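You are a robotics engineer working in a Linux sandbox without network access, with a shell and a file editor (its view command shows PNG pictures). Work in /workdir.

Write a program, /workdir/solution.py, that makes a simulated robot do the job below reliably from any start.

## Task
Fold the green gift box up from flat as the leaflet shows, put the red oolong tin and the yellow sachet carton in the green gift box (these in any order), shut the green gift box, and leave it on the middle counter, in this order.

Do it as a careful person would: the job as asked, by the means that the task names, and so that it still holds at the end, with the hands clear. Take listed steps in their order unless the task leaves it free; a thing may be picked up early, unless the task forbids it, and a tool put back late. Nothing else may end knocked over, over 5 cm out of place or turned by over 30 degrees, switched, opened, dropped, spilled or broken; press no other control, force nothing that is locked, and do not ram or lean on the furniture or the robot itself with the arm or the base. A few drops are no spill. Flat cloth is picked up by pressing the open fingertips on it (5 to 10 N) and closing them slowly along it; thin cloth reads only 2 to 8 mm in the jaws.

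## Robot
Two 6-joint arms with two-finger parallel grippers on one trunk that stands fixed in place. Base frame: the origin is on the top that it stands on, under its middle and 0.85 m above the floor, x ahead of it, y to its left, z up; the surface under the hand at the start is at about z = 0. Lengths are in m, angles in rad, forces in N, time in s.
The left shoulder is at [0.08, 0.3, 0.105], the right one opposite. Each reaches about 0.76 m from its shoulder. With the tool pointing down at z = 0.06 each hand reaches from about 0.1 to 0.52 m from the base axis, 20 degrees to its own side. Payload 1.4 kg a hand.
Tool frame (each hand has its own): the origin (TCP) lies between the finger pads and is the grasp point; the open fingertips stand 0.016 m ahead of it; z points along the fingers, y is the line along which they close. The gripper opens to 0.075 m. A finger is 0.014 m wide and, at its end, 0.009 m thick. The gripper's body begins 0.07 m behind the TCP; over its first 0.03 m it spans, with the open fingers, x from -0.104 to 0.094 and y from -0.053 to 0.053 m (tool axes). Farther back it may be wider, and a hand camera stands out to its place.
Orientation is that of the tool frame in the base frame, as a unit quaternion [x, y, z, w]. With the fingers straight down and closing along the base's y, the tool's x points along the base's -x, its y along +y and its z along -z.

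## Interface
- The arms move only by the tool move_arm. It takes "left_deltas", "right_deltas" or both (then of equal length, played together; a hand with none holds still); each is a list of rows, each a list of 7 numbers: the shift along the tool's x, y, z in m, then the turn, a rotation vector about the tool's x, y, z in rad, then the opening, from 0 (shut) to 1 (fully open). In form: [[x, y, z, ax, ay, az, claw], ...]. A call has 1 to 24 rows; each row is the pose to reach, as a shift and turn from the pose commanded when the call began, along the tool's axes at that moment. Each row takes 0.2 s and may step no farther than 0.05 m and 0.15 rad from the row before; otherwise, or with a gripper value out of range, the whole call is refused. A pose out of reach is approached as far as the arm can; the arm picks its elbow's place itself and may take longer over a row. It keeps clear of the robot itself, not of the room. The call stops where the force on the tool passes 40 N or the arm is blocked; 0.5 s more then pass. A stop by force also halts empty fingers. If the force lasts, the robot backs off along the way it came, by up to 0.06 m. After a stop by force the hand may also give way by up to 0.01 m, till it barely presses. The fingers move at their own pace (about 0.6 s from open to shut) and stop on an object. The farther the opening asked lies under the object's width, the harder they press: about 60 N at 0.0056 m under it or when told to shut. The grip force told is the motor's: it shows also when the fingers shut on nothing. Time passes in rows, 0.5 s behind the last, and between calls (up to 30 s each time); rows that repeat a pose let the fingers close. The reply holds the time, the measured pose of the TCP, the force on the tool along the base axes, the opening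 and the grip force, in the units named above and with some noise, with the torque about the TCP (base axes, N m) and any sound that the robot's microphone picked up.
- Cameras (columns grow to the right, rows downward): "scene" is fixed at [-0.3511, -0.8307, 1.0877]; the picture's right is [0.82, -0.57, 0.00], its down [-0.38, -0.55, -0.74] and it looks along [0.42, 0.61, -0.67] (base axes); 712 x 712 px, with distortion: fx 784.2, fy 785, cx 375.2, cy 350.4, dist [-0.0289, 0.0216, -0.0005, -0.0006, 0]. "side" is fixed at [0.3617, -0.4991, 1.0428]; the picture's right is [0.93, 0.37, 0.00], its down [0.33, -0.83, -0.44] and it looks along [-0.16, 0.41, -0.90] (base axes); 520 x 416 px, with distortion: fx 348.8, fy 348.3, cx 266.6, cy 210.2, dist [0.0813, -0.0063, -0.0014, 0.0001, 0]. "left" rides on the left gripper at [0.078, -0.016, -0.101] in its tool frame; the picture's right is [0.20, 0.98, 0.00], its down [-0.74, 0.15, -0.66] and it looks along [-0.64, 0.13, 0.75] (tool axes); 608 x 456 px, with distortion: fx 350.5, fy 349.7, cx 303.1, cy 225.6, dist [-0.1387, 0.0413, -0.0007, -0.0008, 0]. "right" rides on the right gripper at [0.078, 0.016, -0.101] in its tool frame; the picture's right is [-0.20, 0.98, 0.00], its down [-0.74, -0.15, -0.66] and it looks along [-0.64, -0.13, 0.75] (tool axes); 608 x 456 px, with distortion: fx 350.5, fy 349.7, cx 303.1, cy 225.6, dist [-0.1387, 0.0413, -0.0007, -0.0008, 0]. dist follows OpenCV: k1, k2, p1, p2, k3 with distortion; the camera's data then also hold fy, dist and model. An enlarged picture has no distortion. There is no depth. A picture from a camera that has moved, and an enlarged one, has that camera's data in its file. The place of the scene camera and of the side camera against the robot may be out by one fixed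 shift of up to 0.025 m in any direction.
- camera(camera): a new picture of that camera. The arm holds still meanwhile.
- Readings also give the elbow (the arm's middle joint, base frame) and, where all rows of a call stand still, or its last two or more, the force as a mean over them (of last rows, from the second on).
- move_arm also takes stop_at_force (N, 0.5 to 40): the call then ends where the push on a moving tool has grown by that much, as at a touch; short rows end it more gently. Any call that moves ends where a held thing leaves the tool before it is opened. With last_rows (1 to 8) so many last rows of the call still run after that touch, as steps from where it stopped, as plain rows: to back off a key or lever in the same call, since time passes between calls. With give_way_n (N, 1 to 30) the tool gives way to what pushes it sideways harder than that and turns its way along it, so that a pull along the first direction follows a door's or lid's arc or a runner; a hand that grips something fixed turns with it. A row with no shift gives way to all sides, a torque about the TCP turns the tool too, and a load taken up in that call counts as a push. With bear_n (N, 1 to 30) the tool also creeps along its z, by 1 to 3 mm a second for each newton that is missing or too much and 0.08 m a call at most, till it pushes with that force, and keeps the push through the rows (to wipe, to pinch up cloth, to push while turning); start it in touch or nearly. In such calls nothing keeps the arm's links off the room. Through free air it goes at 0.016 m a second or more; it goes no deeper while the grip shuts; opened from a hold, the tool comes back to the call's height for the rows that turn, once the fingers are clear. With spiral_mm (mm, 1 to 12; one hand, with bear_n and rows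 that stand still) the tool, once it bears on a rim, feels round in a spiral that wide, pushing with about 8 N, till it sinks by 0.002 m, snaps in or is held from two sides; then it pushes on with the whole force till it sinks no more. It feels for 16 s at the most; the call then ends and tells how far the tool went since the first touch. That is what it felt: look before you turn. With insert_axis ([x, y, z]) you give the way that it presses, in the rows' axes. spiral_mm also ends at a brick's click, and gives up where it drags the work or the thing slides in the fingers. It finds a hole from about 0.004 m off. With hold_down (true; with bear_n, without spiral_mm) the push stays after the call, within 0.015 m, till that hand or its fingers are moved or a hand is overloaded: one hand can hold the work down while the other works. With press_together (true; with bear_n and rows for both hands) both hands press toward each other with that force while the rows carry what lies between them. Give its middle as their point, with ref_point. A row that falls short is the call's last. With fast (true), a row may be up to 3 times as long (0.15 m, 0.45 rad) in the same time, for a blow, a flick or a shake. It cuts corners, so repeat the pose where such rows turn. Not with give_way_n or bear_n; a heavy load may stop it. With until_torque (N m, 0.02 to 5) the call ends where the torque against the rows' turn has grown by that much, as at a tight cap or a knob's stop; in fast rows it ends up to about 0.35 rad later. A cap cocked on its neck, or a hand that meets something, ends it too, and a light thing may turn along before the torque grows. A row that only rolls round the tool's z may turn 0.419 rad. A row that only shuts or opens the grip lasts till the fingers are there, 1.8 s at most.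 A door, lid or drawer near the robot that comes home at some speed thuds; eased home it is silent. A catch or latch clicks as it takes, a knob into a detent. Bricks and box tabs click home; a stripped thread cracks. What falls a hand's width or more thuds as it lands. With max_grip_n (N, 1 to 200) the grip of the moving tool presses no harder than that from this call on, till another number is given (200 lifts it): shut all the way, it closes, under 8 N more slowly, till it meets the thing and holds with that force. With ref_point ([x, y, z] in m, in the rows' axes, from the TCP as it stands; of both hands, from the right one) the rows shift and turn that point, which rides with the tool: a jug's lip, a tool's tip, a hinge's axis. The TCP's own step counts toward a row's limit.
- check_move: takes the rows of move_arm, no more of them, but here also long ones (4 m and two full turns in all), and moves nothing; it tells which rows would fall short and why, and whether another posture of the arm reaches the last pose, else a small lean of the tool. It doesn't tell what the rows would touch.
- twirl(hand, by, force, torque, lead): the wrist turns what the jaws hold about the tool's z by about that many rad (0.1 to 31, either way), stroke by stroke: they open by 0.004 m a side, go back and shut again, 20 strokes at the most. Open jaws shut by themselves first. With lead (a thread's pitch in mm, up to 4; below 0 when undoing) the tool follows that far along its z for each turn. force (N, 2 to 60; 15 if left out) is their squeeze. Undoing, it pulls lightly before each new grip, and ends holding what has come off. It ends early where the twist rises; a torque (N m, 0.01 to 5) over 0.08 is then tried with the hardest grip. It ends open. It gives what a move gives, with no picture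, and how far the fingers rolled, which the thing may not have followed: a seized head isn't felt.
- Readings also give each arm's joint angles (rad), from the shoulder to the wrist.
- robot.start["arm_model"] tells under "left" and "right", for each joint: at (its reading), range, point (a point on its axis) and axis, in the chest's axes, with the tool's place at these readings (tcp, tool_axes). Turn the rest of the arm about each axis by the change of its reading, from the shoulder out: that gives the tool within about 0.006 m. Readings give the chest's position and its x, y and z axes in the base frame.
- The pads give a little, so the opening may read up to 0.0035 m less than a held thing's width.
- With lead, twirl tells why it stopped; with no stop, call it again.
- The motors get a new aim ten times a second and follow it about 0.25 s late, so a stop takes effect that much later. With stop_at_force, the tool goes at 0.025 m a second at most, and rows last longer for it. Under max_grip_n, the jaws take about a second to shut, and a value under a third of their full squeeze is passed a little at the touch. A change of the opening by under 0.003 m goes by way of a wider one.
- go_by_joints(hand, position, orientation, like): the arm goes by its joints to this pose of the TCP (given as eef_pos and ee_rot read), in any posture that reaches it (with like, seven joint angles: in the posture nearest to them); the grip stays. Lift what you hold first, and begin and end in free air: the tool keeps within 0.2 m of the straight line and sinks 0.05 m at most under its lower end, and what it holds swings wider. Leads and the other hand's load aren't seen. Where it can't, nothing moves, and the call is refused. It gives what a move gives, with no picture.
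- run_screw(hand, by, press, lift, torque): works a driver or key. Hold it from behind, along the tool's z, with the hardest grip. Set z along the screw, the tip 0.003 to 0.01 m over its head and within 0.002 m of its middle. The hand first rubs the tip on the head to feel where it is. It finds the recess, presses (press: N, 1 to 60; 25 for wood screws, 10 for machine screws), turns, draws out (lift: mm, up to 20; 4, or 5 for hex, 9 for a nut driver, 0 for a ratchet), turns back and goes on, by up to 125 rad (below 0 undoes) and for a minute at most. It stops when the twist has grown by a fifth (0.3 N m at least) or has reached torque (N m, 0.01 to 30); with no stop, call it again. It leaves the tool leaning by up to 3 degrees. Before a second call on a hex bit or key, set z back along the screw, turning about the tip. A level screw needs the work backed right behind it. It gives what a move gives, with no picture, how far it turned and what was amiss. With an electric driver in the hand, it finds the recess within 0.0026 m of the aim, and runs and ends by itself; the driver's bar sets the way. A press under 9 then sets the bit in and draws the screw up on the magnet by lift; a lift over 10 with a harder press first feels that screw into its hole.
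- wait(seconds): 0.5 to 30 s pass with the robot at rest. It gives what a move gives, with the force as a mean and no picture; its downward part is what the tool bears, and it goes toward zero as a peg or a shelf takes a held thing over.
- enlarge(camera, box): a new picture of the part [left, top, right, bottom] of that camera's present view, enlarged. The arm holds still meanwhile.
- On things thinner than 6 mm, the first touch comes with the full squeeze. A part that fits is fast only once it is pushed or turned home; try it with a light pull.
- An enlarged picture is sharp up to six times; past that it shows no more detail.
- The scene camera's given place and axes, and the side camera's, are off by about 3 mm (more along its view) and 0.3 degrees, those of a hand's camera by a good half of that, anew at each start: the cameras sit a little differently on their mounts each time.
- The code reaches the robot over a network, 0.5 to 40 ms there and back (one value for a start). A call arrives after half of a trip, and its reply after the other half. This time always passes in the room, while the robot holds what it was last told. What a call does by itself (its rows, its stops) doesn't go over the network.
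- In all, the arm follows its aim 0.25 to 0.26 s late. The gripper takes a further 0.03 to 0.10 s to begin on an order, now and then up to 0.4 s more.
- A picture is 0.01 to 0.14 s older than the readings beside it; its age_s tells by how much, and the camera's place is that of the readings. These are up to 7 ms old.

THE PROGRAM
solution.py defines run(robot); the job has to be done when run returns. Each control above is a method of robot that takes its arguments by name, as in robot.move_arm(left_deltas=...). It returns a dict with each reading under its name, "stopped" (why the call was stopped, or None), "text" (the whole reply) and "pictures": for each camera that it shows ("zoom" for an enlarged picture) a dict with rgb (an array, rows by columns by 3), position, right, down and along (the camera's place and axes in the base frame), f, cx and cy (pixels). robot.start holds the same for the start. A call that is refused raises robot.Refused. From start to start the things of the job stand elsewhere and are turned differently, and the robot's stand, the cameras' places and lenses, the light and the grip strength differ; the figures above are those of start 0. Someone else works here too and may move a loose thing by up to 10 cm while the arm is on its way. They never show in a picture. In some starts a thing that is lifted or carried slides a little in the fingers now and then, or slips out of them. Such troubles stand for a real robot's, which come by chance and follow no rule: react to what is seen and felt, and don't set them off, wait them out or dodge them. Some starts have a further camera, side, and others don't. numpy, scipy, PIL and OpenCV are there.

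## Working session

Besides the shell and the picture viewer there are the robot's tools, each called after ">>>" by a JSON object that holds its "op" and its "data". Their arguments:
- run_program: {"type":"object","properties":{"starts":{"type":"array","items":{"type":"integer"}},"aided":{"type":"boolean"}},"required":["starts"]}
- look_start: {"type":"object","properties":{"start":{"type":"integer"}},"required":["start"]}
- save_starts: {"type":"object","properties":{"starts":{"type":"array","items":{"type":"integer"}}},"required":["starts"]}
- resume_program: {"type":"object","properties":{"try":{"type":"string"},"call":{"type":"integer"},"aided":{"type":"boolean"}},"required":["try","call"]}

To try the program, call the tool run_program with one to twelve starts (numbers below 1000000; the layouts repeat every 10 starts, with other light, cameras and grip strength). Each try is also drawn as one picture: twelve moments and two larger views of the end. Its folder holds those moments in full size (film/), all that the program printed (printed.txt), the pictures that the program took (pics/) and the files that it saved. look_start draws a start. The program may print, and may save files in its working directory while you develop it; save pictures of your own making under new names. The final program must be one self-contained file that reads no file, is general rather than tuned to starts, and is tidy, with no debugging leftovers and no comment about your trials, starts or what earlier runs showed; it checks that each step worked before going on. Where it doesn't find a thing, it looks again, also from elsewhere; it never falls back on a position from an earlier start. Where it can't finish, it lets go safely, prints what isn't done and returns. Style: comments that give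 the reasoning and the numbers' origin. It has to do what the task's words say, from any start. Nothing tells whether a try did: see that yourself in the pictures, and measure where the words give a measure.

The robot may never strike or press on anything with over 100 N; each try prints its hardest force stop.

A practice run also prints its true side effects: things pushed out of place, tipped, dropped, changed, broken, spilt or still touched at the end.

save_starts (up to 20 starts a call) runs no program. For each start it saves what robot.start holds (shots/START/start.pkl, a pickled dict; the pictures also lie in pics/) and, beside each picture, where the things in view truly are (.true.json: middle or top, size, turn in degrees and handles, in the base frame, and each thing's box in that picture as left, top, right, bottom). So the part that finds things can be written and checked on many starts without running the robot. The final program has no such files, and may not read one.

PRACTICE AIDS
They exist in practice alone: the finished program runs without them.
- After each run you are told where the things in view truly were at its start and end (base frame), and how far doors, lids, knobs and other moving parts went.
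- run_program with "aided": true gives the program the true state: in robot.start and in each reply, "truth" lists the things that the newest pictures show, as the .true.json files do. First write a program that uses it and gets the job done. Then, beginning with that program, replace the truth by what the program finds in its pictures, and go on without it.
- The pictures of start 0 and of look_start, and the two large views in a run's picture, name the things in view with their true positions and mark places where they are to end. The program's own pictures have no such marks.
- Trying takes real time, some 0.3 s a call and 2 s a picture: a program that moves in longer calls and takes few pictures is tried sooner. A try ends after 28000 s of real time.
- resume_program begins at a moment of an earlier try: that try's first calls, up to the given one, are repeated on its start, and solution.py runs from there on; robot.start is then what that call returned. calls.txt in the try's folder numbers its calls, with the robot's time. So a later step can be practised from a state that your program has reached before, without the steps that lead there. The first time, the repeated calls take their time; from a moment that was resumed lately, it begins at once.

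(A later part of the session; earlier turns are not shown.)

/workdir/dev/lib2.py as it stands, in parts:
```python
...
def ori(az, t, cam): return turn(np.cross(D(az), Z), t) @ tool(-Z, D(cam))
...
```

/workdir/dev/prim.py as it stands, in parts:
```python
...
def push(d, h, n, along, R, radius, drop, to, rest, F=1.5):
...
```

```bash
cd /workdir/dev; cat box.py; cat lib1.py
```

```text
import cv2
import numpy as np
from scipy.spatial.transform import Rotation as Rot
CARD = 3.0
def _both(half): return half + [(u, -v) for u, v in half[::-1]]
def _panels():
    notch = [(-112.5 + 11 * np.cos(a), 11 * np.sin(a)) for a in np.radians([15, 45, 70, 90])]
    P = {'floor': (None, None, _both([(-51.4, 83.3), (51.4, 83.3)])),
         'front': ('floor', (-51.4, 0), _both(notch + [(-112.5, 80), (-51.4, 80)])),
         'back': ('floor', (51.4, 0), _both([(51.4, 80), (112.5, 80)])),
         'lid': ('back', (112.5, 0), _both([(112.5, 72.3), (212.1, 72.3)])),
         'tuck': ('lid', (212.1, 0), _both([(212.1, 67), (246, 67), (253.7, 65.5), (260.1, 61.1), (264.5, 54.7), (266, 47)]))}
    ear = [(54.5, 80), (54.5, 123), (58.5, 127.3), (93.5, 127.3), (108, 103), (109.7, 80)]
    wing = [(114, 72.3), (118, 87), (127, 100), (140, 112), (155.5, 122.5), (185.5, 122.5), (204, 72.3)]
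    for s, k in ((1, 'L'), (-1, 'R')):
        m = lambda pts, t=1: [(t * u, s * v) for u, v in pts]
        P['fear' + k] = ('front', (0, s * 80), m(ear, -1))
        P['bear' + k] = ('back', (0, s * 80), m(ear))
        P['wing' + k] = ('lid', (0, s * 72.3), m(wing))
        P['outer' + k] = ('floor', (0, s * 83.3), m([(-52, 83.3), (-52, 144.3), (52, 144.3), (52, 83.3)]))
        P['top' + k] = ('outer' + k, (0, s * 144.3), m([(-48.5, 144.3), (-48.5, 151), (48.5, 151), (48.5, 144.3)]))
        P['inner' + k] = ('top' + k, (0, s * 151), m([(-48.2, 151), (-45, 209.5), (-10, 209.5), (-8, 212.5), (8, 212.5), (10, 209.5), (45, 209.5), (48.2, 151)]))
    return P
PANELS = _panels(); NAMES = list(PANELS); HINGES = NAMES[1:]
def pose(p=(0, 0, 0), R=np.eye(3)):
    T = np.eye(4); T[:3, :3] = R; T[:3, 3] = p; return T
def rot(v): return cv2.Rodrigues(np.asarray(v, float))[0]
def apply(T, P): return np.asarray(P, float) @ T[:3, :3].T + T[:3, 3]
def inv(T): return pose(-T[:3, :3].T @ T[:3, 3], T[:3, :3].T)
def flat_pose(x, y, yaw): return pose((x, y, 0), rot([0, 0, np.radians(yaw)]))
def hinge(n):
    c = np.array([*PANELS[n][1], CARD / 2]); out = np.sign([c[0], c[1], 0])
    return c, np.cross(out, [0, 0, 1.]), out
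HINGE = {n: hinge(n) for n in HINGES}
def fold(B, ang):
    T = {'floor': B}
    for n in HINGES:
        c, a, _ = HINGE[n]; R = rot(a * np.radians(ang.get(n, 0)))
        T[n] = T[PANELS[n][0]] @ pose(c - R @ c, R)
    return T
RES = 4
def _raster():
    im = np.full((460 * RES, 400 * RES), 255, np.uint8)
    for i, n in enumerate(NAMES):
        cv2.fillPoly(im, [np.round(((np.array(PANELS[n][2]) + [120, 230]) * RES - .5) * 16).astype(np.int32)], i, shift=4)
    return im
RASTER = _raster()
def label(u, v):
    return RASTER[np.clip((v + 230) * RES, 0, 460 * RES - 1).astype(int), np.clip((u + 120) * RES, 0, 400 * RES - 1).astype(int)]
def cast(T, eye, D):
    "first face along each ray: distance, panel (-1 none), and whether it is a printed face (else a cut edge)"
    t = np.full(len(D), np.inf); who = np.full(len(D), -1); face = np.zeros(len(D), bool)
    for i, n in enumerate(NAMES):
        R = T[n][:3, :3]; e = (eye - T[n][:3, 3]) @ R; d = D @ R
        dz = np.where(abs(d[:, 2]) < 1e-9, 1e-9, d[:, 2])
        for z, out in ((CARD, 1), (0, -1)):
            s = (z - e[2]) / dz
            hit = (s > 0) & (s < t) & (label(e[0] + s * d[:, 0], e[1] + s * d[:, 1]) == i)
            t[hit] = s[hit]; who[hit] = i; face[hit] = (e[2] - z) * out > 0
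    return t, who, face
def _rims(step=3.):
    out = []
    for i, n in enumerate(NAMES):
        poly = np.array(PANELS[n][2], float)
        for a, b in zip(poly, np.roll(poly, -1, 0)):
            L = np.linalg.norm(b - a)
            if L < 6: continue
            t = (b - a) / L; k = max(1, int((L - 3) / step))
            for s in 1.5 + (np.arange(k) + .5) * (L - 3) / k:
                p = a + t * s; m = np.array([-t[1], t[0]])
                if label(*(p + m * .8)) == i: m = -m
                if label(*(p + m * .8)) == 255: out.append((i, *p, *m))
    return np.array(out)
RIMS = _rims()
class Cam:
    def __init__(s, c):
        s.rgb = c['rgb']; s.T = pose(np.array(c['position']) * 1e3, Rot.from_matrix(np.c_[c['right'], c['down'], c['along']]).as_matrix())
        s.f = np.array([c['f'], c.get('fy', c['f'])]); s.c = np.array([c['cx'], c['cy']]); s.k = np.array(c.get('dist', [0] * 5), float)
        s.size = np.array(s.rgb.shape[1::-1])
    def pix(s, P, T=None):
        Q = apply(inv(s.T if T is None else T), P); z = np.maximum(Q[..., 2], 1e-6)
        x, y = np.clip(Q[..., 0] / z, -1.6, 1.6), np.clip(Q[..., 1] / z, -1.6, 1.6)
        k1, k2, p1, p2, k3 = s.k; r = x * x + y * y; g = 1 + r * (k1 + r * (k2 + r * k3))
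        return np.stack([x * g + 2 * p1 * x * y + p2 * (r + 2 * x * x), y * g + p1 * (r + 2 * y * y) + 2 * p2 * x * y], -1) * s.f + s.c
    def rays(s, uv, T=None):
        q = cv2.undistortPoints(((np.asarray(uv, float) - s.c) / s.f).reshape(-1, 1, 2), np.eye(3), s.k)[:, 0]
        D = np.c_[q, np.ones(len(q))] @ (s.T if T is None else T)[:3, :3].T
        return D / np.linalg.norm(D, axis=1)[:, None]
def edges(cam, C, T):
    "visible rim points where a printed face borders on something that is not green"
    eye = C[:3, 3]; idx = RIMS[:, 0].astype(int); M = np.array([T[n] for n in NAMES])[idx]
    ez = np.einsum('ij,ij->i', eye - M[:, :3, 3], M[:, :3, 2])
    L = np.c_[RIMS[:, 1:3], np.where(ez > CARD / 2, CARD, 0)]; N = np.c_[RIMS[:, 3:], np.zeros(len(L))]
    P = np.einsum('ijk,ik->ij', M[:, :3, :3], L) + M[:, :3, 3]; N = np.einsum('ijk,ik->ij', M[:, :3, :3], N)
    uv = cam.pix(P, C); t = cam.pix(P + np.cross(N, M[:, :3, 2]), C) - uv
    n = np.c_[-t[:, 1], t[:, 0]] / (np.linalg.norm(t, axis=1)[:, None] + 1e-9)
    n *= np.sign(np.sum(n * (cam.pix(P + N, C) - uv), 1))[:, None]
    ok = (uv > 5).all(1) & (uv < cam.size - 6).all(1) & (np.linalg.norm(t, axis=1) > .1)
    idx, L, P, uv, n = idx[ok], L[ok], P[ok], uv[ok], n[ok]
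    if not len(idx): return idx, L, uv, n
    _, who, face = cast(T, eye, cam.rays(uv - 2.5 * n, C)); ok = (who == idx) & face
    _, who, face = cast(T, eye, cam.rays(uv + 2 * n, C)); ok &= ~face
    return idx[ok], L[ok], uv[ok], n[ok]
def greenness(rgb):
    f = rgb.astype(np.float32) + 4
    return np.log(f[..., 1]) - .5 * np.log(f[..., 0] * f[..., 2]), f[..., 1] - .5 * (f[..., 0] + f[..., 2])
def seek(g, ch, uv, n, k):
    s = np.arange(-k - 4, k + 4.1, .5); Q = (uv[:, None] + s[None, :, None] * n[:, None]).astype(np.float32)
    G, C = (cv2.remap(im, Q[..., 0], Q[..., 1], 1, borderMode=cv2.BORDER_REPLICATE) for im in (g, ch))
    e = (C[:, 6:-10] - C[:, 10:-6]) * (G[:, 3:-13] - G[:, 13:-3] > .5) * (1 - .4 * abs(s[8:-8]) / k)
    i = np.argmax(e, 1); r = np.arange(len(i))[:, None]; j = i[:, None] + np.arange(3, 13)
    w = np.maximum(C[r, j] - C[r, j + 1], 0) ** 2 + 1e-9
    return np.sum(w * (s[j] + .25), 1) / w.sum(1), e[r[:, 0], i] > 0
def fitcam(cam, B, ang, piv, ks=(30, 18, 10, 6, 4, 4)):
    "true camera pose against a known box"
    from scipy.optimize import least_squares
    T = fold(B, ang); g, ch = greenness(cam.rgb); g = np.clip(g / .25, 0, 1); x = np.zeros(6)
    def C(x): R = rot(x[3:]); return pose(piv - R @ piv + x[:3], R) @ cam.T
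    for k in ks:
        idx, L, uv, n = edges(cam, C(x), T)
        if len(idx) < 10: return cam.T, x, 9, 0, uv
        d, ok = seek(g, ch, uv, n, k)
        M = np.array([T[m] for m in NAMES])[idx[ok]]; P = np.einsum('ijk,ik->ij', M[:, :3, :3], L[ok]) + M[:, :3, 3]
        tg = (uv + d[:, None] * n)[ok]; n = n[ok]
        r = least_squares(lambda x: np.r_[np.sum((cam.pix(P, C(x)) - tg) * n, 1), x[:3] / 10, x[3:] / .1], x, loss='cauchy', f_scale=max(.7, k / 6), x_scale=[1] * 3 + [.005] * 3); x = r.x
    return C(x), x, np.median(abs(r.fun)), int(ok.sum()), uv
TRUE = {'front wall': 'front', 'back wall': 'back', 'lid': 'lid', 'tuck flap': 'tuck'}
for _s, _k in (('left', 'L'), ('right', 'R')):
    TRUE.update({_s + ' ' + a: b + _k for a, b in (('front ear', 'fear'), ('back ear', 'bear'), ('lid wing', 'wing'), ('outer wall', 'outer'), ('wall top', 'top'), ('inner wall', 'inner'))})
def from_truth(things):
    th = {t['name']: t for t in things}; b = th['green gift box']
    return flat_pose(b['centre'][0] * 1e3, b['centre'][1] * 1e3, b['yaw'] + 90), {v: th['green gift box ' + k]['now'] for k, v in TRUE.items() if 'green gift box ' + k in th}
import json, pickle, time, glob
np.set_printoptions(precision=1, suppress=True, linewidth=200)
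SIDES = ('left', 'right')
X, Y, Z = np.eye(3)
def unit(v): return np.asarray(v, float) / np.linalg.norm(v)
def turn(axis, deg): return rot(unit(axis) * np.radians(deg))
def rv(R): return Rot.from_matrix(R).as_rotvec()
def tool(z, x):
    z = unit(z); x = unit(x - z * np.dot(x, z)); return np.c_[x, np.cross(z, x), z]
def lean(d, t): return unit(d) * np.sin(np.radians(t)) - Z * np.cos(np.radians(t))
def at(p, R, tip=(0, 0, 16)): return pose(np.asarray(p, float) - R @ tip, R)
def about(c, axis, deg): R = turn(axis, deg); return pose(c - R @ c, R)
def mix(A, B, f): return pose(A[:3, 3] + f * (B[:3, 3] - A[:3, 3]), A[:3, :3] @ rot(f * rv(A[:3, :3].T @ B[:3, :3])))
def reading(r, h): return pose(np.array(r[h + '_eef_pos']) * 1e3, Rot.from_quat(r[h + '_ee_rot']).as_matrix())
FOOT = {'left': np.array([60., 300, 105]), 'right': np.array([60., -300, 105])}
L1, L2, BEND, L4, L5, OFF = 264., 252.3, .2403, 74., 166.4, 43.9
LO = np.array([-2.58, -1.5359, .0349, -1.5359, -1.5359, -2.0595]); HI = np.array([2.58, 2.0595, 3.0543, 1.5359, 1.5359, 2.0595])
def rz(a): c, s = np.cos(a), np.sin(a); return np.array([[c, -s, 0], [s, c, 0], [0, 0, 1]])
def ry(a): c, s = np.cos(a), np.sin(a); return np.array([[c, 0, s], [0, 1, 0], [-s, 0, c]])
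def rx(a): c, s = np.cos(a), np.sin(a); return np.array([[1, 0, 0], [0, c, -s], [0, s, c]])
def canon(h, j):
    m = -1 if h == 'left' else 1
    return np.array([m * j[0], j[1], j[3], j[4], m * (j[5] - np.pi / 2), m * j[6]])
def fk(h, q, full=False):
    A = rz(q[0]); S = FOOT[h] + A @ [20, 0, 0]
    E = S + A @ ry(q[1]) @ [0, 0, L1]
    W = E + A @ ry(q[1] + q[2] - BEND) @ [0, 0, L2]
    B = A @ ry(q[1] + q[2] + q[3]); P5 = W + B @ [0, 0, L4]
    R = B @ rx(q[4]) @ rz(q[5]); p = P5 + R @ [OFF, 0, L5]
    return (pose(p, R), S, E, W, P5, A, B) if full else pose(p, R)
def ik(h, T):
    p, R = T[:3, 3], T[:3, :3]
    P5 = p - R @ [OFF, 0, L5] - FOOT[h]
    q1 = np.arctan2(P5[1], P5[0]); M = rz(-q1) @ R
    q5 = -np.arcsin(M[1, 2]); pitch = np.arctan2(M[0, 2], M[2, 2]) % (2 * np.pi)
    q6 = np.arctan2(M[1, 0], M[1, 1])
    r = np.hypot(P5[0], P5[1]) - 20 - L4 * np.sin(pitch); z = P5[2] - L4 * np.cos(pitch)
    c = (r * r + z * z - L1 * L1 - L2 * L2) / (2 * L1 * L2)
    e = np.arccos(np.clip(c, -1, 1)); q2 = np.arctan2(r, z) - np.arctan2(L2 * np.sin(e), L1 + L2 * np.cos(e))
    q = np.array([q1, q2, e + BEND, pitch - q2 - e - BEND, q5, q6])
    return q, min(np.min(q - LO), np.min(HI - q), (.97 - c) * 4)
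class Short(Exception): pass
class Dev:
    def __init__(s, robot):
        s.s0 = robot.start; s.r = robot; s.log = []; s.n = 0; s.last = robot.start; s.truth = {}; s.keep = {}
        s.cmd = {h: reading(robot.start, h) for h in SIDES}; s.claw = {h: 1. for h in SIDES}
        s.note(robot.start, 'start')
    def note(s, r, what, **kw):
        if 'left_eef_pos' in r: s.last = r
        for t in r.get('truth', []) or []: s.truth[t['name']] = t
        e = {k: v for k, v in r.items() if k != 'pictures'}
        e.update(what=what, n=s.n, kw=kw, state=pickle.dumps((s.cmd, s.claw, s.keep)), pics=list(r.get('pictures', {})))
        s.log.append(e)
    def save(s): pickle.dump(s.log, open('log.pkl', 'wb'))
    def call(s, name, **kw):
        if s.log: s.log[-1]['state'] = s.state0 if hasattr(s, 'state0') else pickle.dumps((s.cmd, s.claw, s.keep))
        s.__dict__.pop('state0', None)
        s.n += 1; r = getattr(s.r, name)(**kw); s.note(r, name, **kw)
        for l in r['text'].split('\n'):
            if any(w in l for w in ('sound', 'click', 'heard', 'thud', 'short', 'clear')): print('NOTE', s.n, l[:250])
        return r
    def mark(s): s.__dict__.setdefault('state0', pickle.dumps((s.cmd, s.claw, s.keep)))
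    def read(s, h): return reading(s.last, h)
    def width(s, h): return s.last[h + '_gripper_width'] * 1e3
    def show(s, h, tag=''):
        C, M = s.cmd[h], s.read(h)
        print(s.n, tag, h[0], 't%.0f' % s.last['time_s'], 'at', M[:3, 3], 'lag', M[:3, 3] - C[:3, 3], np.degrees(rv(M[:3, :3] @ C[:3, :3].T)), 'F', np.round(s.last[h + '_wrist_force']), 'w%.1f' % s.width(h), 'g%.0f' % s.last[h + '_finger_force'], (s.last['stopped'] or '')[:80])
    def joints(s, h, T):
        s.state0 = pickle.dumps((s.cmd, s.claw, s.keep)); s.cmd[h] = T.copy()
        return s.call('go_by_joints', hand=h, position=(T[:3, 3] / 1e3).tolist(), orientation=Rot.from_matrix(T[:3, :3]).as_quat().tolist())
    def go(s, step=40, rad=.14, hold=0, **kw):
        ways = {h: kw.pop(h) for h in SIDES if h in kw}; rows = {h: [] for h in ways}
        cur = {h: (s.cmd[h], s.claw[h]) for h in ways}
        for i in range(len(next(iter(ways.values())))):
            nxt = {}
            for h in ways:
                w = ways[h][i]; w = w if isinstance(w, tuple) else (w, None)
                nxt[h] = tuple(c if x is None else x for c, x in zip(cur[h], w))
            k = max(1, *[int(np.ceil(max(np.linalg.norm(nxt[h][0][:3, 3] - cur[h][0][:3, 3]) / step, np.linalg.norm(rv(cur[h][0][:3, :3].T @ nxt[h][0][:3, :3])) / rad) - 1e-9)) for h in ways])
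            for j in range(1, k + 1):
                for h in ways: rows[h].append((mix(cur[h][0], nxt[h][0], j / k), cur[h][1] + j / k * (nxt[h][1] - cur[h][1])))
            cur = nxt
        for h in ways: rows[h] += [rows[h][-1]] * hold
        for a in range(0, len(next(iter(rows.values()))), 24):
            args = {}; s.mark()
            for h in ways:
                part = rows[h][a:a + 24]; I = inv(s.cmd[h])
                args[h + '_deltas'] = [[*map(float, (I @ T)[:3, 3] / 1e3), *map(float, rv((I @ T)[:3, :3])), float(np.clip(c, 0, 1))] for T, c in part]
                s.cmd[h], s.claw[h] = part[-1]
            r = s.call('move_arm', **args, **kw)
            if 'out of reach' in r['text']: raise Short()
            if r['stopped']:
                print('STOP', s.n, r['stopped'][:130])
                for h in (SIDES if '40 N' in r['stopped'] else ways): s.cmd[h] = s.read(h)
                break
        return r
    def look(s, h): return Cam(s.call('camera', camera=h)['pictures'][h])
    def zoom(s, p, size=200, cam='scene'):
        c = Cam(s.s0['pictures'][cam]); x, y = c.pix(np.array(p, float)); k = c.f[0] * size / np.linalg.norm(p - c.T[:3, 3]) / 2; W, H = c.size
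        return s.call('enlarge', camera=cam, box=[int(max(0, x - k)), int(max(0, y - k * H / W)), int(min(W, x + k)), int(min(H, y + k * H / W))])
    def box(s): return from_truth(s.truth.values())
    def angles(s):
        B, a = s.box(); b = s.truth['green gift box']
        return '%s %.0f t%s | ' % (np.array(b['centre']) * 1e3, b['yaw'] + 90, b['tilt']) + ' '.join('%s=%.1f' % (n, v) for n, v in sorted(a.items()) if abs(v) > .5)
def resume(robot, name, n):
    f = glob.glob('/workdir/runs/%s*' % name)[0]; log = pickle.load(open(f + '/log.pkl', 'rb'))
    d = Dev.__new__(Dev); d.r = robot; d.n = n; d.log = [x for x in log if x['n'] <= n]; d.truth = {}
    d.cmd, d.claw, d.keep = pickle.loads(d.log[-1]['state'])
    for x in d.log:
        if 'left_eef_pos' in x: d.last = x
        for t in x.get('truth', []) or []: d.truth[t['name']] = t
    d.s0 = pickle.load(open('/workdir/shots/%s/start.pkl' % f.split('start')[-1].split('_')[0], 'rb'))
    return d
```

```bash
cd /workdir/dev; cat lib2.py; cat prim.py; cat e16.py; cat b.sh; cat clr.py; cat all.py; cat last.sh
```

```text
SLACK = np.radians([.35, .2, .35, 1.35, .52, .48])
GIVE = 1 / np.array([200, 400, 280, 14, 15, 10.])
TIP = np.array([0, 0, 16.]); NIL = np.zeros(3)
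def up(z): return pose([0, 0, z])
def D(a): return np.array([np.cos(np.radians(a)), np.sin(np.radians(a)), 0])
def ori(az, t, cam): return turn(np.cross(D(az), Z), t) @ tool(-Z, D(cam))
def gravq(h, q):
    T, S, E, W, P5, A, B = fk(h, q, True); ax = [Z, A[:, 1], A[:, 1], A[:, 1], B[:, 0], T[:3, 2]]; pt = [FOOT[h], S, E, W, P5, P5]
    ms = [(1.2, (S + E) / 2, 2), (1., (E + W) / 2, 3), (.5, (W + P5) / 2, 4), (.4, P5, 5), (.8, P5 + T[:3, 2] * 70, 6)]
    return np.array([sum(9.81 * m * ((p - pt[j])[0] * ax[j][1] - (p - pt[j])[1] * ax[j][0]) for m, p, k in ms if j < k) / 1e3 for j in range(6)])
def off(h, y, q): return np.radians(y[:6] + np.r_[0, y[9:13], 0] * gravq(h, q))
def stand(h, y): R = rot(np.radians([*y[16:18], 0])); return pose(FOOT[h] - R @ FOOT[h] + y[13:16], R)
def real(h, y, q): return stand(h, y) @ fk(h, q + off(h, y, q))
def levers(h, q):
    T, S, E, W, P5, A, B = fk(h, q, True); ax = np.array([Z, A[:, 1], A[:, 1], A[:, 1], B[:, 0], T[:3, 2]])
    return np.cross(ax, apply(T, TIP) - np.array([FOOT[h], S, E, W, P5, P5])) / 1e3
def flex(y): return np.radians([0, *y[9:13], 0])
def load(d, h):
    "joint torques beyond friction, from how far the joints trail their command"
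    e = ik(h, d.cmd[h])[0] - ik(h, d.read(h))[0]; return np.sign(e) * np.maximum(abs(e) - SLACK, 0) / GIVE
def true(d, h):
    y = d.keep['cal'][h]; return real(h, y, ik(h, d.read(h))[0] - flex(y) * load(d, h))
def way(w): w = w if isinstance(w, tuple) else (w,); return w + (None,) * (3 - len(w))
def move(d, step=35, rad=.08, hold=0, ff=True, **kw):
    "waypoints: pose or (pose, claw, force that the tip is to exert); None keeps the last"
    ways = {h: kw.pop(h) for h in SIDES if h in kw}; rows = {h: [] for h in ways}; K = d.keep; d.mark()
    for h in ways: K.setdefault('aim', {}).setdefault(h, true(d, h)); K.setdefault('dir', {}).setdefault(h, np.zeros(6)); K.setdefault('F', {}).setdefault(h, NIL)
    cur = {h: (K['aim'][h], d.claw[h], K['F'][h]) for h in ways}
    for i in range(len(next(iter(ways.values())))):
        nxt = {h: tuple(c if x is None else x for c, x in zip(cur[h], way(ways[h][i]))) for h in ways}
        k = max(1, *[int(np.ceil(max(np.linalg.norm(nxt[h][0][:3, 3] - cur[h][0][:3, 3]) / step, np.linalg.norm(rv(cur[h][0][:3, :3].T @ nxt[h][0][:3, :3])) / rad, np.linalg.norm((nxt[h][2] - cur[h][2]) * np.array([1, 1, .2])) / 2) - 1e-9)) for h in ways])
        for j in range(1, k + 1):
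            for h in ways: rows[h].append((mix(cur[h][0], nxt[h][0], j / k), *[cur[h][m] + j / k * (nxt[h][m] - cur[h][m]) for m in (1, 2)]))
        cur = nxt
    out = {}
    for h in ways:
        y = K['cal'][h]; qr = K.setdefault('q', {}).get(h, ik(h, d.read(h))[0]); e = K['dir'][h]; out[h] = []; low = 9
        for T, c, F in rows[h]:
            q, m = ik(h, inv(stand(h, y)) @ T); q = q - off(h, y, q)
            go = abs(q - qr) > .0015
            e = np.where(go, np.sign(q - qr), e * .5); qr = np.where(go, q, qr)
            q = q + e * SLACK * ff + (GIVE + flex(y)) * (levers(h, q) @ F); low = min(low, m + .1, (HI - q).min(), (q - LO).min())
            out[h].append((fk(h, q), c))
        if low < .03: print('!! reach', h, round(low, 2))
        K['dir'][h] = e; K['aim'][h] = cur[h][0]; K['F'][h] = cur[h][2]; K['q'][h] = qr
    r = d.go(step=49, rad=.148, hold=hold, **out, **kw)
    if r['stopped']:
        for h in (SIDES if '40 N' in r['stopped'] else ways): K['aim'][h] = true(d, h); K['F'][h] = NIL
    return r
def lifted(h, T, z):
    for k in range(12):
        U = up(max(0, z - T[2, 3])) @ T; rad = unit((U[:3, 3] - FOOT[h]) * [1, 1, 0])
        U[:3, :3] = turn(np.cross(rad, Z), 4 * k) @ U[:3, :3]
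        if ik(h, U)[1] > .12: return U
    return U
def travel(d, h, T, claw=None, up=100):
    "up, over by joints, down"
    A = d.keep.get('aim', {}).get(h, true(d, h)); a, b = lifted(h, A, up), lifted(h, T, up); qa, qb = ik(h, a)[0], ik(h, b)[0]
    if np.linalg.norm(A[:3, 3] - T[:3, 3]) < 60: return move(d, **{h: [(T, claw)]})
    n = int(np.ceil(max(np.linalg.norm(a[:3, 3] - b[:3, 3]) / 33, np.linalg.norm(rv(a[:3, :3].T @ b[:3, :3])) / .075))) + 1; mid = []
    for f in np.linspace(0, 1, n)[1:]:
        M = fk(h, qa + f * (qb - qa)); M[2, 3] = a[2, 3] + f * (b[2, 3] - a[2, 3]); mid.append((M, claw))
    return move(d, **{h: [a] + mid + [(T, claw)]})
def home(d, h, z=130): travel(d, h, pose([300, 290 if h == 'left' else -290, 130], np.diag([-1., 1, -1])), up=z)
def seen(d, h):
    "box pose in this hand's calibrated frame (truth angles)"
    cam = d.look(h); M = d.read(h); T = true(d, h)
    cam.T = T @ pose(d.keep['cal'][h][6:9]) @ inv(M) @ cam.T
    B, a = d.box(); C, x, m, n, uv = fitcam(cam, B, a, T[:3, 3], ks=(14, 8, 5, 4))
    print(d.n, 'seen', h[0], x[:3], np.degrees(x[3:]), '%.2f' % m, n)
    return pose(-x[:3]) @ B if m < .5 and n > 30 else B
def begin(robot):
    d = Dev(robot); B, _ = d.box(); d.keep['start'] = n = {41: 3, 29: 5, 69: 9}[round(B[1, 3])]
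    d.keep['cal'] = pickle.load(open('/workdir/dev/cal.pkl', 'rb'))[n]; return d
def corner(R, w, *dirs):
    "tip corner (tool frame) farthest along the sum of dirs"
    C = np.array([[x, y * (w / 2 + 8), 16] for x in (-7, 7) for y in (-1, 1)]); return C[np.argmax(C @ R.T @ sum(dirs))]
def watch(d, p=(150, 0, 30), size=330):
    d.zoom(apply(d.box()[0], p), size); print('   ', d.angles())
def tips(d, h, B=None): return apply(inv(d.box()[0] if B is None else B) @ true(d, h), TIP)
def rep(d, t, *hs):
    print(d.n, t, *['%s %s e%s r%s F%s w%.0f' % (h[0], tips(d, h), (apply(true(d, h), TIP) - apply(d.keep['aim'][h], TIP)).round(), np.degrees(rv(true(d, h)[:3, :3] @ d.keep['aim'][h][:3, :3].T)).round(), np.round(d.last[h + '_wrist_force']), d.width(h)) for h in hs], d.angles())
def touches(d, Ts, force=8):
    "how much higher than T the surface is felt"
    move(d, step=3, **{h: [up(3) @ T, up(-5) @ T] for h, T in Ts.items()}); out = {}
    for h, T in Ts.items():
        F = d.last[h + '_wrist_force'][2]; out[h] = apply(true(d, h), TIP)[2] - apply(T, TIP)[2] + .03 * max(F, 0); print(d.n, 'touch', h, '%.1f F%.0f' % (out[h], F))
    return out
def pull(d, to):
    B = d.box()[0]; U = B[:3, 0]; R = tool(lean(U, 9), -U); T = {}
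    for h, s in zip(SIDES, (1, -1)):
        T[h] = at(apply(B, [59, s * 142, 0]), R, [7, 0, 16]); travel(d, h, up(15) @ T[h], 0)
    dz = touches(d, T); G = {h: at([52, s * 136, 0], B[:3, :3].T @ R, [7, 0, 16]) for h, s in zip(SIDES, (1, -1))}
    move(d, step=8, rad=.03, hold=2, **{h: [(up(dz[h]) @ T[h], None, NIL), up(dz[h]) @ B @ G[h], up(dz[h]) @ to @ G[h]] for h in SIDES})
    A = {h: true(d, h) for h in SIDES}; move(d, **{h: [pose([3, 0, 3]) @ A[h], pose([3, 0, 50]) @ A[h]] for h in SIDES}); watch(d)
def hold(d, h, p, R, force=25, claw=0):
    "press the fingertips on the card at point p"
    T = at(p, R); T = up(p[2] - apply(T, corner(R, 75 * claw, -Z))[2]) @ T
    travel(d, h, up(12) @ T, claw); dz = touches(d, {h: T})[h]
    move(d, **{h: [(up(dz) @ T, None, -force * Z)]}); rep(d, 'hold', h)
def leave(d, h, off=(0, 0, 40), claw=None):
    T = true(d, h); move(d, **{h: [(T, claw, NIL), pose(off) @ T]})
def lift(d, h, n, along, cam, radius, to, N=7, tilt=3):
    "raise the free edge of panel n, whose parent lies flat, with the back of the shut jaws"
    B, a = d.box(); c, ax, out = HINGE[n]; c = c + ax * along; t0 = a[n]; dz = 0
    R = tool(lean(-out, -tilt), ax * np.sign(ax @ cam)); tip = [0, -8 * np.sign(R[:, 1] @ out), 16]
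    def edge(th): th = np.radians(th); return c + (out * np.cos(th) + Z * np.sin(th)) * radius + 1.5 * (out * np.sin(th) - Z * np.cos(th))
    drop = np.clip(edge(t0)[2] - 3, 0, 12)
    def P(th, o=0, z=0): return up(dz + z - drop) @ B @ at(edge(th) + out * o, R, tip)
    travel(d, h, P(t0, 7, 18 + drop), 0); B = seen(d, h); F = -N * B[:3, :3] @ out
    if drop < 4: dz = touches(d, {h: P(t0, 5, .4)})[h] + .4
    move(d, step=3, **{h: [(P(t0, 5), None, NIL), P(t0, 0), (P(t0), None, F)]}); rep(d, 'pre', h)
    move(d, step=1, **{h: [P(t0, 0, 2)]}); t0 += 2
    for th in to:
        move(d, step=4, **{h: [P(t) for t in np.linspace(t0, th, 4)[1:]]}); d.look(h); rep(d, th, h); t0 = th
    t0 = max(th - 25, 8)
    move(d, step=5, **{h: [(P(th - 10), None, F / 2), (P(t0, 3), None, NIL), P(t0, 10), P(t0, 10, 30)]}); d.look(h); rep(d, 'rest', h)
def arc(B, n, along, R, radius, drop, th):
    "shut jaws touching panel n (parent flat) from outside at fold angle th"
    c, ax, out = HINGE[n]; t = np.radians(th); e = out * np.cos(t) + Z * np.sin(t); p = c + ax * along + 1.5 * (out * np.sin(t) - Z * np.cos(t))
    p = p + (e * radius - Z * drop if th < 90 else e * (radius - drop))
    return B @ at(p, R, [0, -8 * np.sign(R[:, 1] @ out), 16])
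def push(d, h, n, along, R, radius, drop, to, rest, F=1.5):
    B, a = d.box(); t0 = a[n]; c, ax, out = HINGE[n]; O = B[:3, :3] @ out
    def P(th): return arc(B, n, along, R, radius, drop, th)
    def f(th): return F * (-O * np.sin(np.radians(th)) + Z * np.cos(np.radians(th)))
    travel(d, h, pose(O * 14 + Z * (drop + 15)) @ P(t0), 0, up=P(t0)[2, 3] + drop + 15); move(d, step=8, **{h: [pose(O * 14) @ P(t0), P(t0)]})
    for th in to:
        move(d, step=10, **{h: [(P(t), None, f(t)) for t in np.linspace(t0, th, 6)[1:]]}); watch(d, (0, 0, 70), 400); rep(d, th, h); t0 = th
    d.call('wait', seconds=6)
    move(d, step=10, **{h: [(P(t), None, NIL) for t in np.linspace(t0, rest - 4, 8)[1:]] + [pose(O * 10) @ P(rest - 4), pose(O * 10 + Z * (drop + 15)) @ P(rest - 4)]}); watch(d, (0, 0, 70), 400)
def run(robot):
    import traceback
    d = resume(robot, *FROM) if FROM else begin(robot)
    try: job(d)
    except Exception as e: print('FAILED', repr(e), [(f.name, f.lineno) for f in traceback.extract_tb(e.__traceback__)])
    finally: d.save()
FROM = ('035_start9', 61)
def job(d):
    h = 'left'; B = d.box()[0]
    move(d, right=[pose([20, -120, 30]) @ d.keep['aim']['right']])
    A = d.keep['aim'][h]; to = flat_pose(232, 35, 0)
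    move(d, step=12, left=[to @ inv(B) @ A]); watch(d, (100, 0, 80), 420); rep(d, 'drag', h)
    A = d.keep['aim'][h]; move(d, left=[(A, .4), (A, .4), A @ pose([0, 0, -45])]); watch(d, (100, 0, 80), 420)
    B = d.box()[0]
    hold(d, 'right', apply(B, [10, -190, 3]), B[:3, :3] @ ori(90, 25, 200), force=15)
#!/bin/bash
cd /workdir/dev; cat box.py lib1.py lib2.py "$@" > ../solution.py; python3 undef.py ../solution.py; mkdir -p /workdir/bak; cp *.py /workdir/bak/
from all import *
from scipy.spatial.distance import cdist
def _grip():
    F=[]
    for b in np.arange(0,80,6.25):
        x0=-np.interp(b,[0,8,50,75],[7,7,50,100]); t=np.interp(b,[0,27,72],[8,8,22])
        for x in np.linspace(x0,7,max(2,int((7-x0)/12)+2)):
            for y in (0,t): F.append((x,y,16-b))
    Bd=[(x,y,16-b) for x in np.linspace(-102,8,8) for y in np.linspace(-45,45,7) for b in (86,105)]
    Bd+=[(78+x,y,-101+z) for x in(-16,0,16) for y in(-32,-16,0,16,32) for z in(-16,0,16)]+[(x,y,-115) for x in range(0,70,14) for y in(-15,15)]
    Bd+=[(-44+32*np.cos(a),32*np.sin(a),16-b) for a in np.arange(0,6.28,.7) for b in range(110,200,18)]
    return np.array(F),np.array(Bd,float)
FING,BODY=_grip()
def points(T,w):
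    F=np.r_[FING+[0,w/2,0],(FING+[0,w/2,0])*[1,-1,1]]; return apply(T,np.r_[F,BODY]),np.r_[16-F[:,2],16-BODY[:,2]]
DT=[cv2.distanceTransform(np.pad((RASTER[::2,::2]!=i).astype(np.uint8),200,constant_values=1),cv2.DIST_L2,5)/2 for i in range(len(NAMES))]
def pdist(P,T,n):
    Q=(P-T[n][:3,3])@T[n][:3,:3]; D=DT[NAMES.index(n)]
    d=D[np.clip((Q[:,1]+330)*2,0,D.shape[0]-1).astype(int),np.clip((Q[:,0]+220)*2,0,D.shape[1]-1).astype(int)]
    return np.hypot(d,np.maximum(abs(Q[:,2]-1.5)-1.5,0))
def arm_points(h,T):
    q,m=ik(h,T); _,S,E,W,P5,A,B=fk(h,q,True); f=np.linspace(0,1,8)[:,None]
    return np.r_[S+f*(E-S),E+f*(W-E),[W+A@ry(q[1]+q[2])@[14,0,4],P5+B@[-62,0,0],P5,apply(T,[80,0,-114])]],q,m
AR=np.r_[np.full(16,38.),62,44,35,29]
def gaps(h,T,w,TT,skip=(),leaf=400,other=None,near=30):
    P,b=points(T,w); A,q,m=arm_points(h,T); o={'ik':m*150}; PA=np.r_[P,A]; r=np.r_[0*b,AR]; far=np.r_[b>near,np.ones(len(A),bool)]
    for n in NAMES:
        d=pdist(PA,TT,n)-r; o[n]=(d[far] if n in skip else d).min()
    o['table']=(PA[:,2]-r)[far].min(); o['post']=(np.hypot(PA[:,0],PA[:,1])-r-np.where(PA[:,2]-r<80,45,25)).min()-15
    o['leaf']=((leaf+PA[:,2]*.45-PA[:,0])*.91-r).min()
    o['own']=cdist(P,np.r_[A[:6],FOOT[h]-np.outer([0,35,70],Z)]).min()-55
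    if other is not None:
        k,T2,w2=other; A2=np.r_[arm_points(k,T2)[0],FOOT[k]-np.outer([0,35,70],Z)]; P2=points(T2,w2)[0][::2]
        o['other']=(cdist(np.r_[P[::2],A],np.r_[P2,A2])-np.r_[0*b[::2],AR][:,None]-np.r_[np.zeros(len(P2)),AR,45,45,45]).min()-8
    return o,q
def fmt(o,q): return 'q%s '%np.degrees(q).round().astype(int)+' '.join('%s:%.0f'%x for x in sorted(o.items(),key=lambda x:x[1])[:4] if x[1]<40)
def report(h,T,w,B,ang,skip=(),leaf=400,other=None,near=30): return fmt(*gaps(h,T,w,fold(B,ang),skip,leaf,other,near))
exec(open('/workdir/dev/box.py').read()); exec(open('/workdir/dev/lib1.py').read()); exec(open('/workdir/dev/lib2.py').read())
from viz import load
from PIL import Image
def shots(D):
    "(log entry, last readings, truth so far, Cam) for every picture of a run"
    D=glob.glob('/workdir/runs/%s*'%D)[0]; L=pickle.load(open(D+'/log.pkl','rb')); th={}; out=[]
    fs=sorted(f for f in glob.glob(D+'/pics/*.png') if '/000_' not in f); es=[]
    for e in L:
        if 'left_eef_pos' in e: last=e
        for t in e.get('truth',[]) or []: th[t['name']]=t
        if e['what'] in('camera','enlarge'): es.append((e,last,dict(th)))
    return [(*x,f) for x,f in zip(es[-len(fs):],fs)]
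#!/bin/bash
# usage: last.sh [mont args]  -> montage of the last run's pictures
rm -f /tmp/m.png; cd /workdir; d=$(ls -d runs/* | tail -1); date +%H:%M; python3 dev/mont.py gamma=0.6 "$@" $(ls $d/pics/*.png | grep -v /000_)
```

```bash
cd /workdir/dev; cat >> e16.py <<'EOF'
    push(d, 'left', 'back', -20, ori(270, 15, 90), 161, 20, (70, 110, 152), 88)
EOF
./b.sh prim.py e16.py; cat mont.py; cat cal5.py; cat e15.py
```

```text
built
import sys,glob,os
from PIL import Image, ImageDraw
def mont(fs,out='/tmp/m.png',cols=3,w=600,gamma=1.0):
    ims=[Image.open(f).convert('RGB') for f in fs]
    ims=[i.resize((w,int(w*i.size[1]/i.size[0])),Image.LANCZOS) for i in ims]
    h=max(i.size[1] for i in ims)
    W=Image.new('RGB',(w*min(cols,len(ims)),h*((len(ims)+cols-1)//cols)))
    for j,(i,f) in enumerate(zip(ims,fs)):
        if gamma!=1: i=i.point(lambda v:255*(v/255)**gamma)
        ImageDraw.Draw(i).text((4,4),os.path.basename(f),fill=(255,255,0))
        W.paste(i,((j%cols)*w,(j//cols)*h))
    W.save(out)
if __name__=='__main__':
    a=sys.argv[1:]; kw={}
    while '=' in a[0]:
        k,v=a.pop(0).split('='); kw[k]=v if k=='out' else float(v) if k=='gamma' else int(v)
    mont(a,**kw)
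exec(open('cal4.py').read().split('print(np.array')[0])
keys=['q','mount','sag','base','brot']; SG=dict(q=[1,1,1,3,3,3],mount=[1.5]*3,base=[12,6,4],sag=[.05,.05,.3,.3],brot=[.3,.5]); MU=dict(q=[0,0,.7,0,0,0],mount=[-1.4,.6,-1.3],base=[0,0,0],sag=[.07,.05,.7,.7],brot=[-.1,-.6])
res={}
for name,good in arms:
    A=np.array([np.hstack([r['F'][k] for k in keys]) for r in good]); W=np.array([r['W'] for r in good]); e=np.array([r['e'] for r in good])
    sg=np.concatenate([SG[k] for k in keys]); mu=np.concatenate([MU[k] for k in keys]); w=np.ones(len(good))
    for it in range(4):
        x=np.linalg.lstsq(np.r_[np.vstack(W@A*w[:,None,None]),np.diag(1/sg)],np.r_[((W@e[...,None])[...,0]*w[:,None]).ravel(),mu/sg],rcond=None)[0]
        o=A@x-e; c=np.sum((W@o[...,None])**2,(1,2)); w=1/np.sqrt(1+c/12)
    h=good[0]['h']
    def rs(y,raw=False):
        o=[]
        for r in good:
            T=real(h,y,r['qq'])@pose(y[6:9]); o.append(np.r_[T[:3,3]-r['T'][:3,3],rv(T[:3,:3]@r['T'][:3,:3].T)])
        o=np.array(o)
        return o if raw else np.r_[((W@o[...,None])[...,0]*w[:,None]).ravel(),(y-mu)/sg]
    x=least_squares(rs,x).x
    print(name,len(good),1.48*np.median(abs(rs(x,1)),0)*[1,1,1,57,57,57],x.round(1))
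    res.setdefault(int(name[0]),{})[h]=x
pickle.dump(res,open('cal.pkl','wb'))
FROM = ('033_start9', 46)
def job(d):
    h = 'left'; B = d.box()[0]; c = HINGE['back'][0]; G = inv(B) @ d.keep['aim'][h]; k = HINGE['tuck'][0]
    def P(th, ex=2):
        return B @ about(c, -Y, th) @ pose([ex * min(1, th / 20), 0, 0]) @ about(k, -Y, -np.interp(th, [0, 30, 100], [0, 20, 65])) @ turn4(th) @ G
    def turn4(th): return about(k + 15 * Z, X, -np.interp(th, [30, 70], [0, 15]))
    hold(d, 'right', apply(B, [25, -170, 3]), B[:3, :3] @ ori(90, 15, 215))
    t0 = 0
    for th in (20, 45, 65, 85):
        move(d, step=10, left=[P(t) for t in np.linspace(t0, th, 5)[1:]]); watch(d, (100, 0, 80), 420); rep(d, th, h); t0 = th
    d.call('wait', seconds=6)
    move(d, step=10, left=[P(t, 0) for t in np.linspace(t0, 48, 5)[1:]]); watch(d, (100, 0, 80), 420); rep(d, 'back', h)
    leave(d, 'right', (0, -10, 30)); A = d.keep['aim'][h]; to = flat_pose(225, 30, 0)
    move(d, step=12, left=[to @ inv(B) @ A]); watch(d, (100, 0, 80), 420); rep(d, 'drag', h)
    A = d.keep['aim'][h]; move(d, left=[(A, .4), (A, .4), A @ pose([0, 0, -55])]); watch(d, (100, 0, 80), 420)
```

View /workdir/start0/pics/000_scene.png

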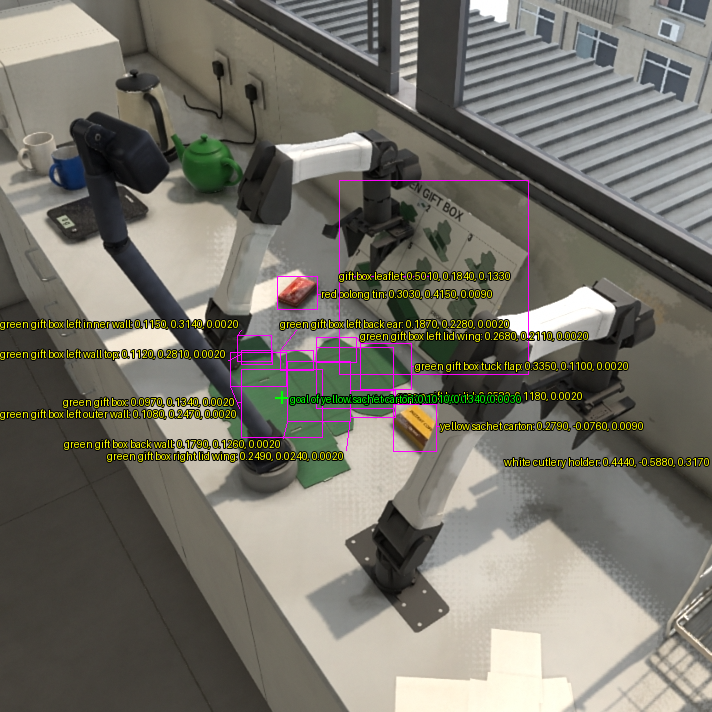

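>>> {"op": "resume_program", "data": {"try": "035_start9", "call": 61, "aided": true}}

```text
start 9: the program ran to its end; ended at 100 s after 1 calls; force stops 0; side effects: gift box flap is still touched; picture: runs/036_start9/film.png
truly, at the start (base frame, m): green gift box middle [0.133, 0.069, 0.002], turned -102.0 degrees; red oolong tin middle [0.289, 0.321, 0.009], turned 114.0 degrees; green gift box inside top [0.137, 0.068, 0.003], turned -102.0 degrees; yellow sachet carton middle [0.372, -0.156, 0.009], turned 23.0 degrees; middle counter top [0.23, 0.02, 0.0], turned -90.0 degrees; gift box leaflet middle [0.504, 0.117, 0.133], turned -90.0 degrees; green gift box left lid wing middle [0.311, 0.128, 0.002], turned to 0.0 degrees (shut 90.0, open 0.0); green gift box left back ear middle [0.233, 0.153, 0.002], turned to 0.0 degrees (shut 90.0, open 0.0); green gift box left inner wall middle [0.17, 0.246, 0.002], turned to -0.0 degrees (shut 90.0, open 0.0); green gift box left wall top middle [0.163, 0.213, 0.002], turned to -0.0 degrees (shut 90.0, open 0.0); green gift box left outer wall middle [0.156, 0.18, 0.002], turned to -0.0 degrees (shut 90.0, open 0.0); green gift box right lid wing middle [0.273, -0.057, 0.002], turned to 0.0 degrees (shut 90.0, open 0.0); green gift box tuck flap middle [0.367, 0.02, 0.002], turned to -0.0 degrees (shut 90.0, open 0.0); green gift box lid middle [0.292, 0.035, 0.002], turned to -0.0 degrees (shut 90.0, open 0.0); green gift box back wall middle [0.213, 0.052, 0.002], turned to -0.0 degrees (shut 90.0, open 0.0); green gift box right back ear middle [0.191, -0.048, 0.002], turned to 0.0 degrees (shut 90.0, open 0.0)
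truly, at the end (base frame, m): green gift box middle [0.099, 0.109, 0.004], turned -90.0 degrees; red oolong tin middle [0.289, 0.321, 0.009], turned 114.0 degrees; green gift box inside top [0.103, 0.109, 0.005], turned -90.0 degrees; yellow sachet carton middle [0.372, -0.156, 0.009], turned 23.0 degrees; middle counter top [0.23, 0.02, 0.0], turned -90.0 degrees; green gift box tuck flap middle [0.256, 0.106, 0.143], turned to 60.6 degrees (shut 90.0, open 0.0); green gift box lid middle [0.229, 0.108, 0.081], turned to 3.3 degrees (shut 90.0, open 0.0); green gift box right lid wing middle [0.233, 0.014, 0.076], turned to -9.9 degrees (shut 90.0, open 0.0); green gift box left lid wing middle [0.229, 0.202, 0.084], turned to 0.3 degrees (shut 90.0, open 0.0); green gift box right inner wall middle [0.1, -0.072, 0.002], turned to 0.6 degrees (shut 90.0, open 0.0); green gift box back wall middle [0.173, 0.109, 0.025], turned to 43.0 degrees (shut 90.0, open 0.0); green gift box right wall top middle [0.1, -0.039, 0.002], turned to -0.6 degrees (shut 90.0, open 0.0); green gift box right back ear middle [0.172, 0.006, 0.021], turned to 0.8 degrees (shut 90.0, open 0.0); green gift box left back ear middle [0.171, 0.211, 0.026], turned to -1.5 degrees (shut 90.0, open 0.0); green gift box right outer wall middle [0.1, -0.005, 0.002], turned to 1.5 degrees (shut 90.0, open 0.0); green gift box left outer wall middle [0.098, 0.222, 0.007], turned to 0.9 degrees (shut 90.0, open 0.0)
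truly, parts that move: green gift box left lid wing turns from 90 (shut) to 0 (open) degrees: 0 at the start, 0 to 0.3 on the way, 0.3 at the end; green gift box left back ear turns from 90 (shut) to 0 (open) degrees: 0 at the start, -3.9 to 0.6 on the way, -1.5 at the end; green gift box left inner wall turns from 90 (shut) to 0 (open) degrees: -0 at the start, -0 to -0 on the way, -0 at the end; green gift box left wall top turns from 90 (shut) to 0 (open) degrees: -0 at the start, -0 to -0 on the way, -0 at the end; green gift box left outer wall turns from 90 (shut) to 0 (open) degrees: -0 at the start, -0 to 0.9 on the way, 0.9 at the end; green gift box right lid wing turns from 90 (shut) to 0 (open) degrees: 0 at the start, -22.5 to 0.3 on the way, -9.9 at the end; green gift box tuck flap turns from 90 (shut) to 0 (open) degrees: -0 at the start, -0 to 90.4 on the way, 60.6 at the end; green gift box lid turns from 90 (shut) to 0 (open) degrees: -0 at the start, -0 to 12.1 on the way, 3.3 at the end
NOTE 62 right hand out of reach, approached as far as the arm can: row 4 (row 4: the arm would meet the robot's body; short by 0.011 m and 0.0 rad)
FAILED Short() [('run', 380), ('job', 386), ('move', 291), ('go', 223)]
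```

```bash
cd /workdir/dev; sed -i 's/pose(\[20, -120, 30\])/pose([90, -110, 30])/' e16.py; ./b.sh prim.py e16.py
```

```text
built
```

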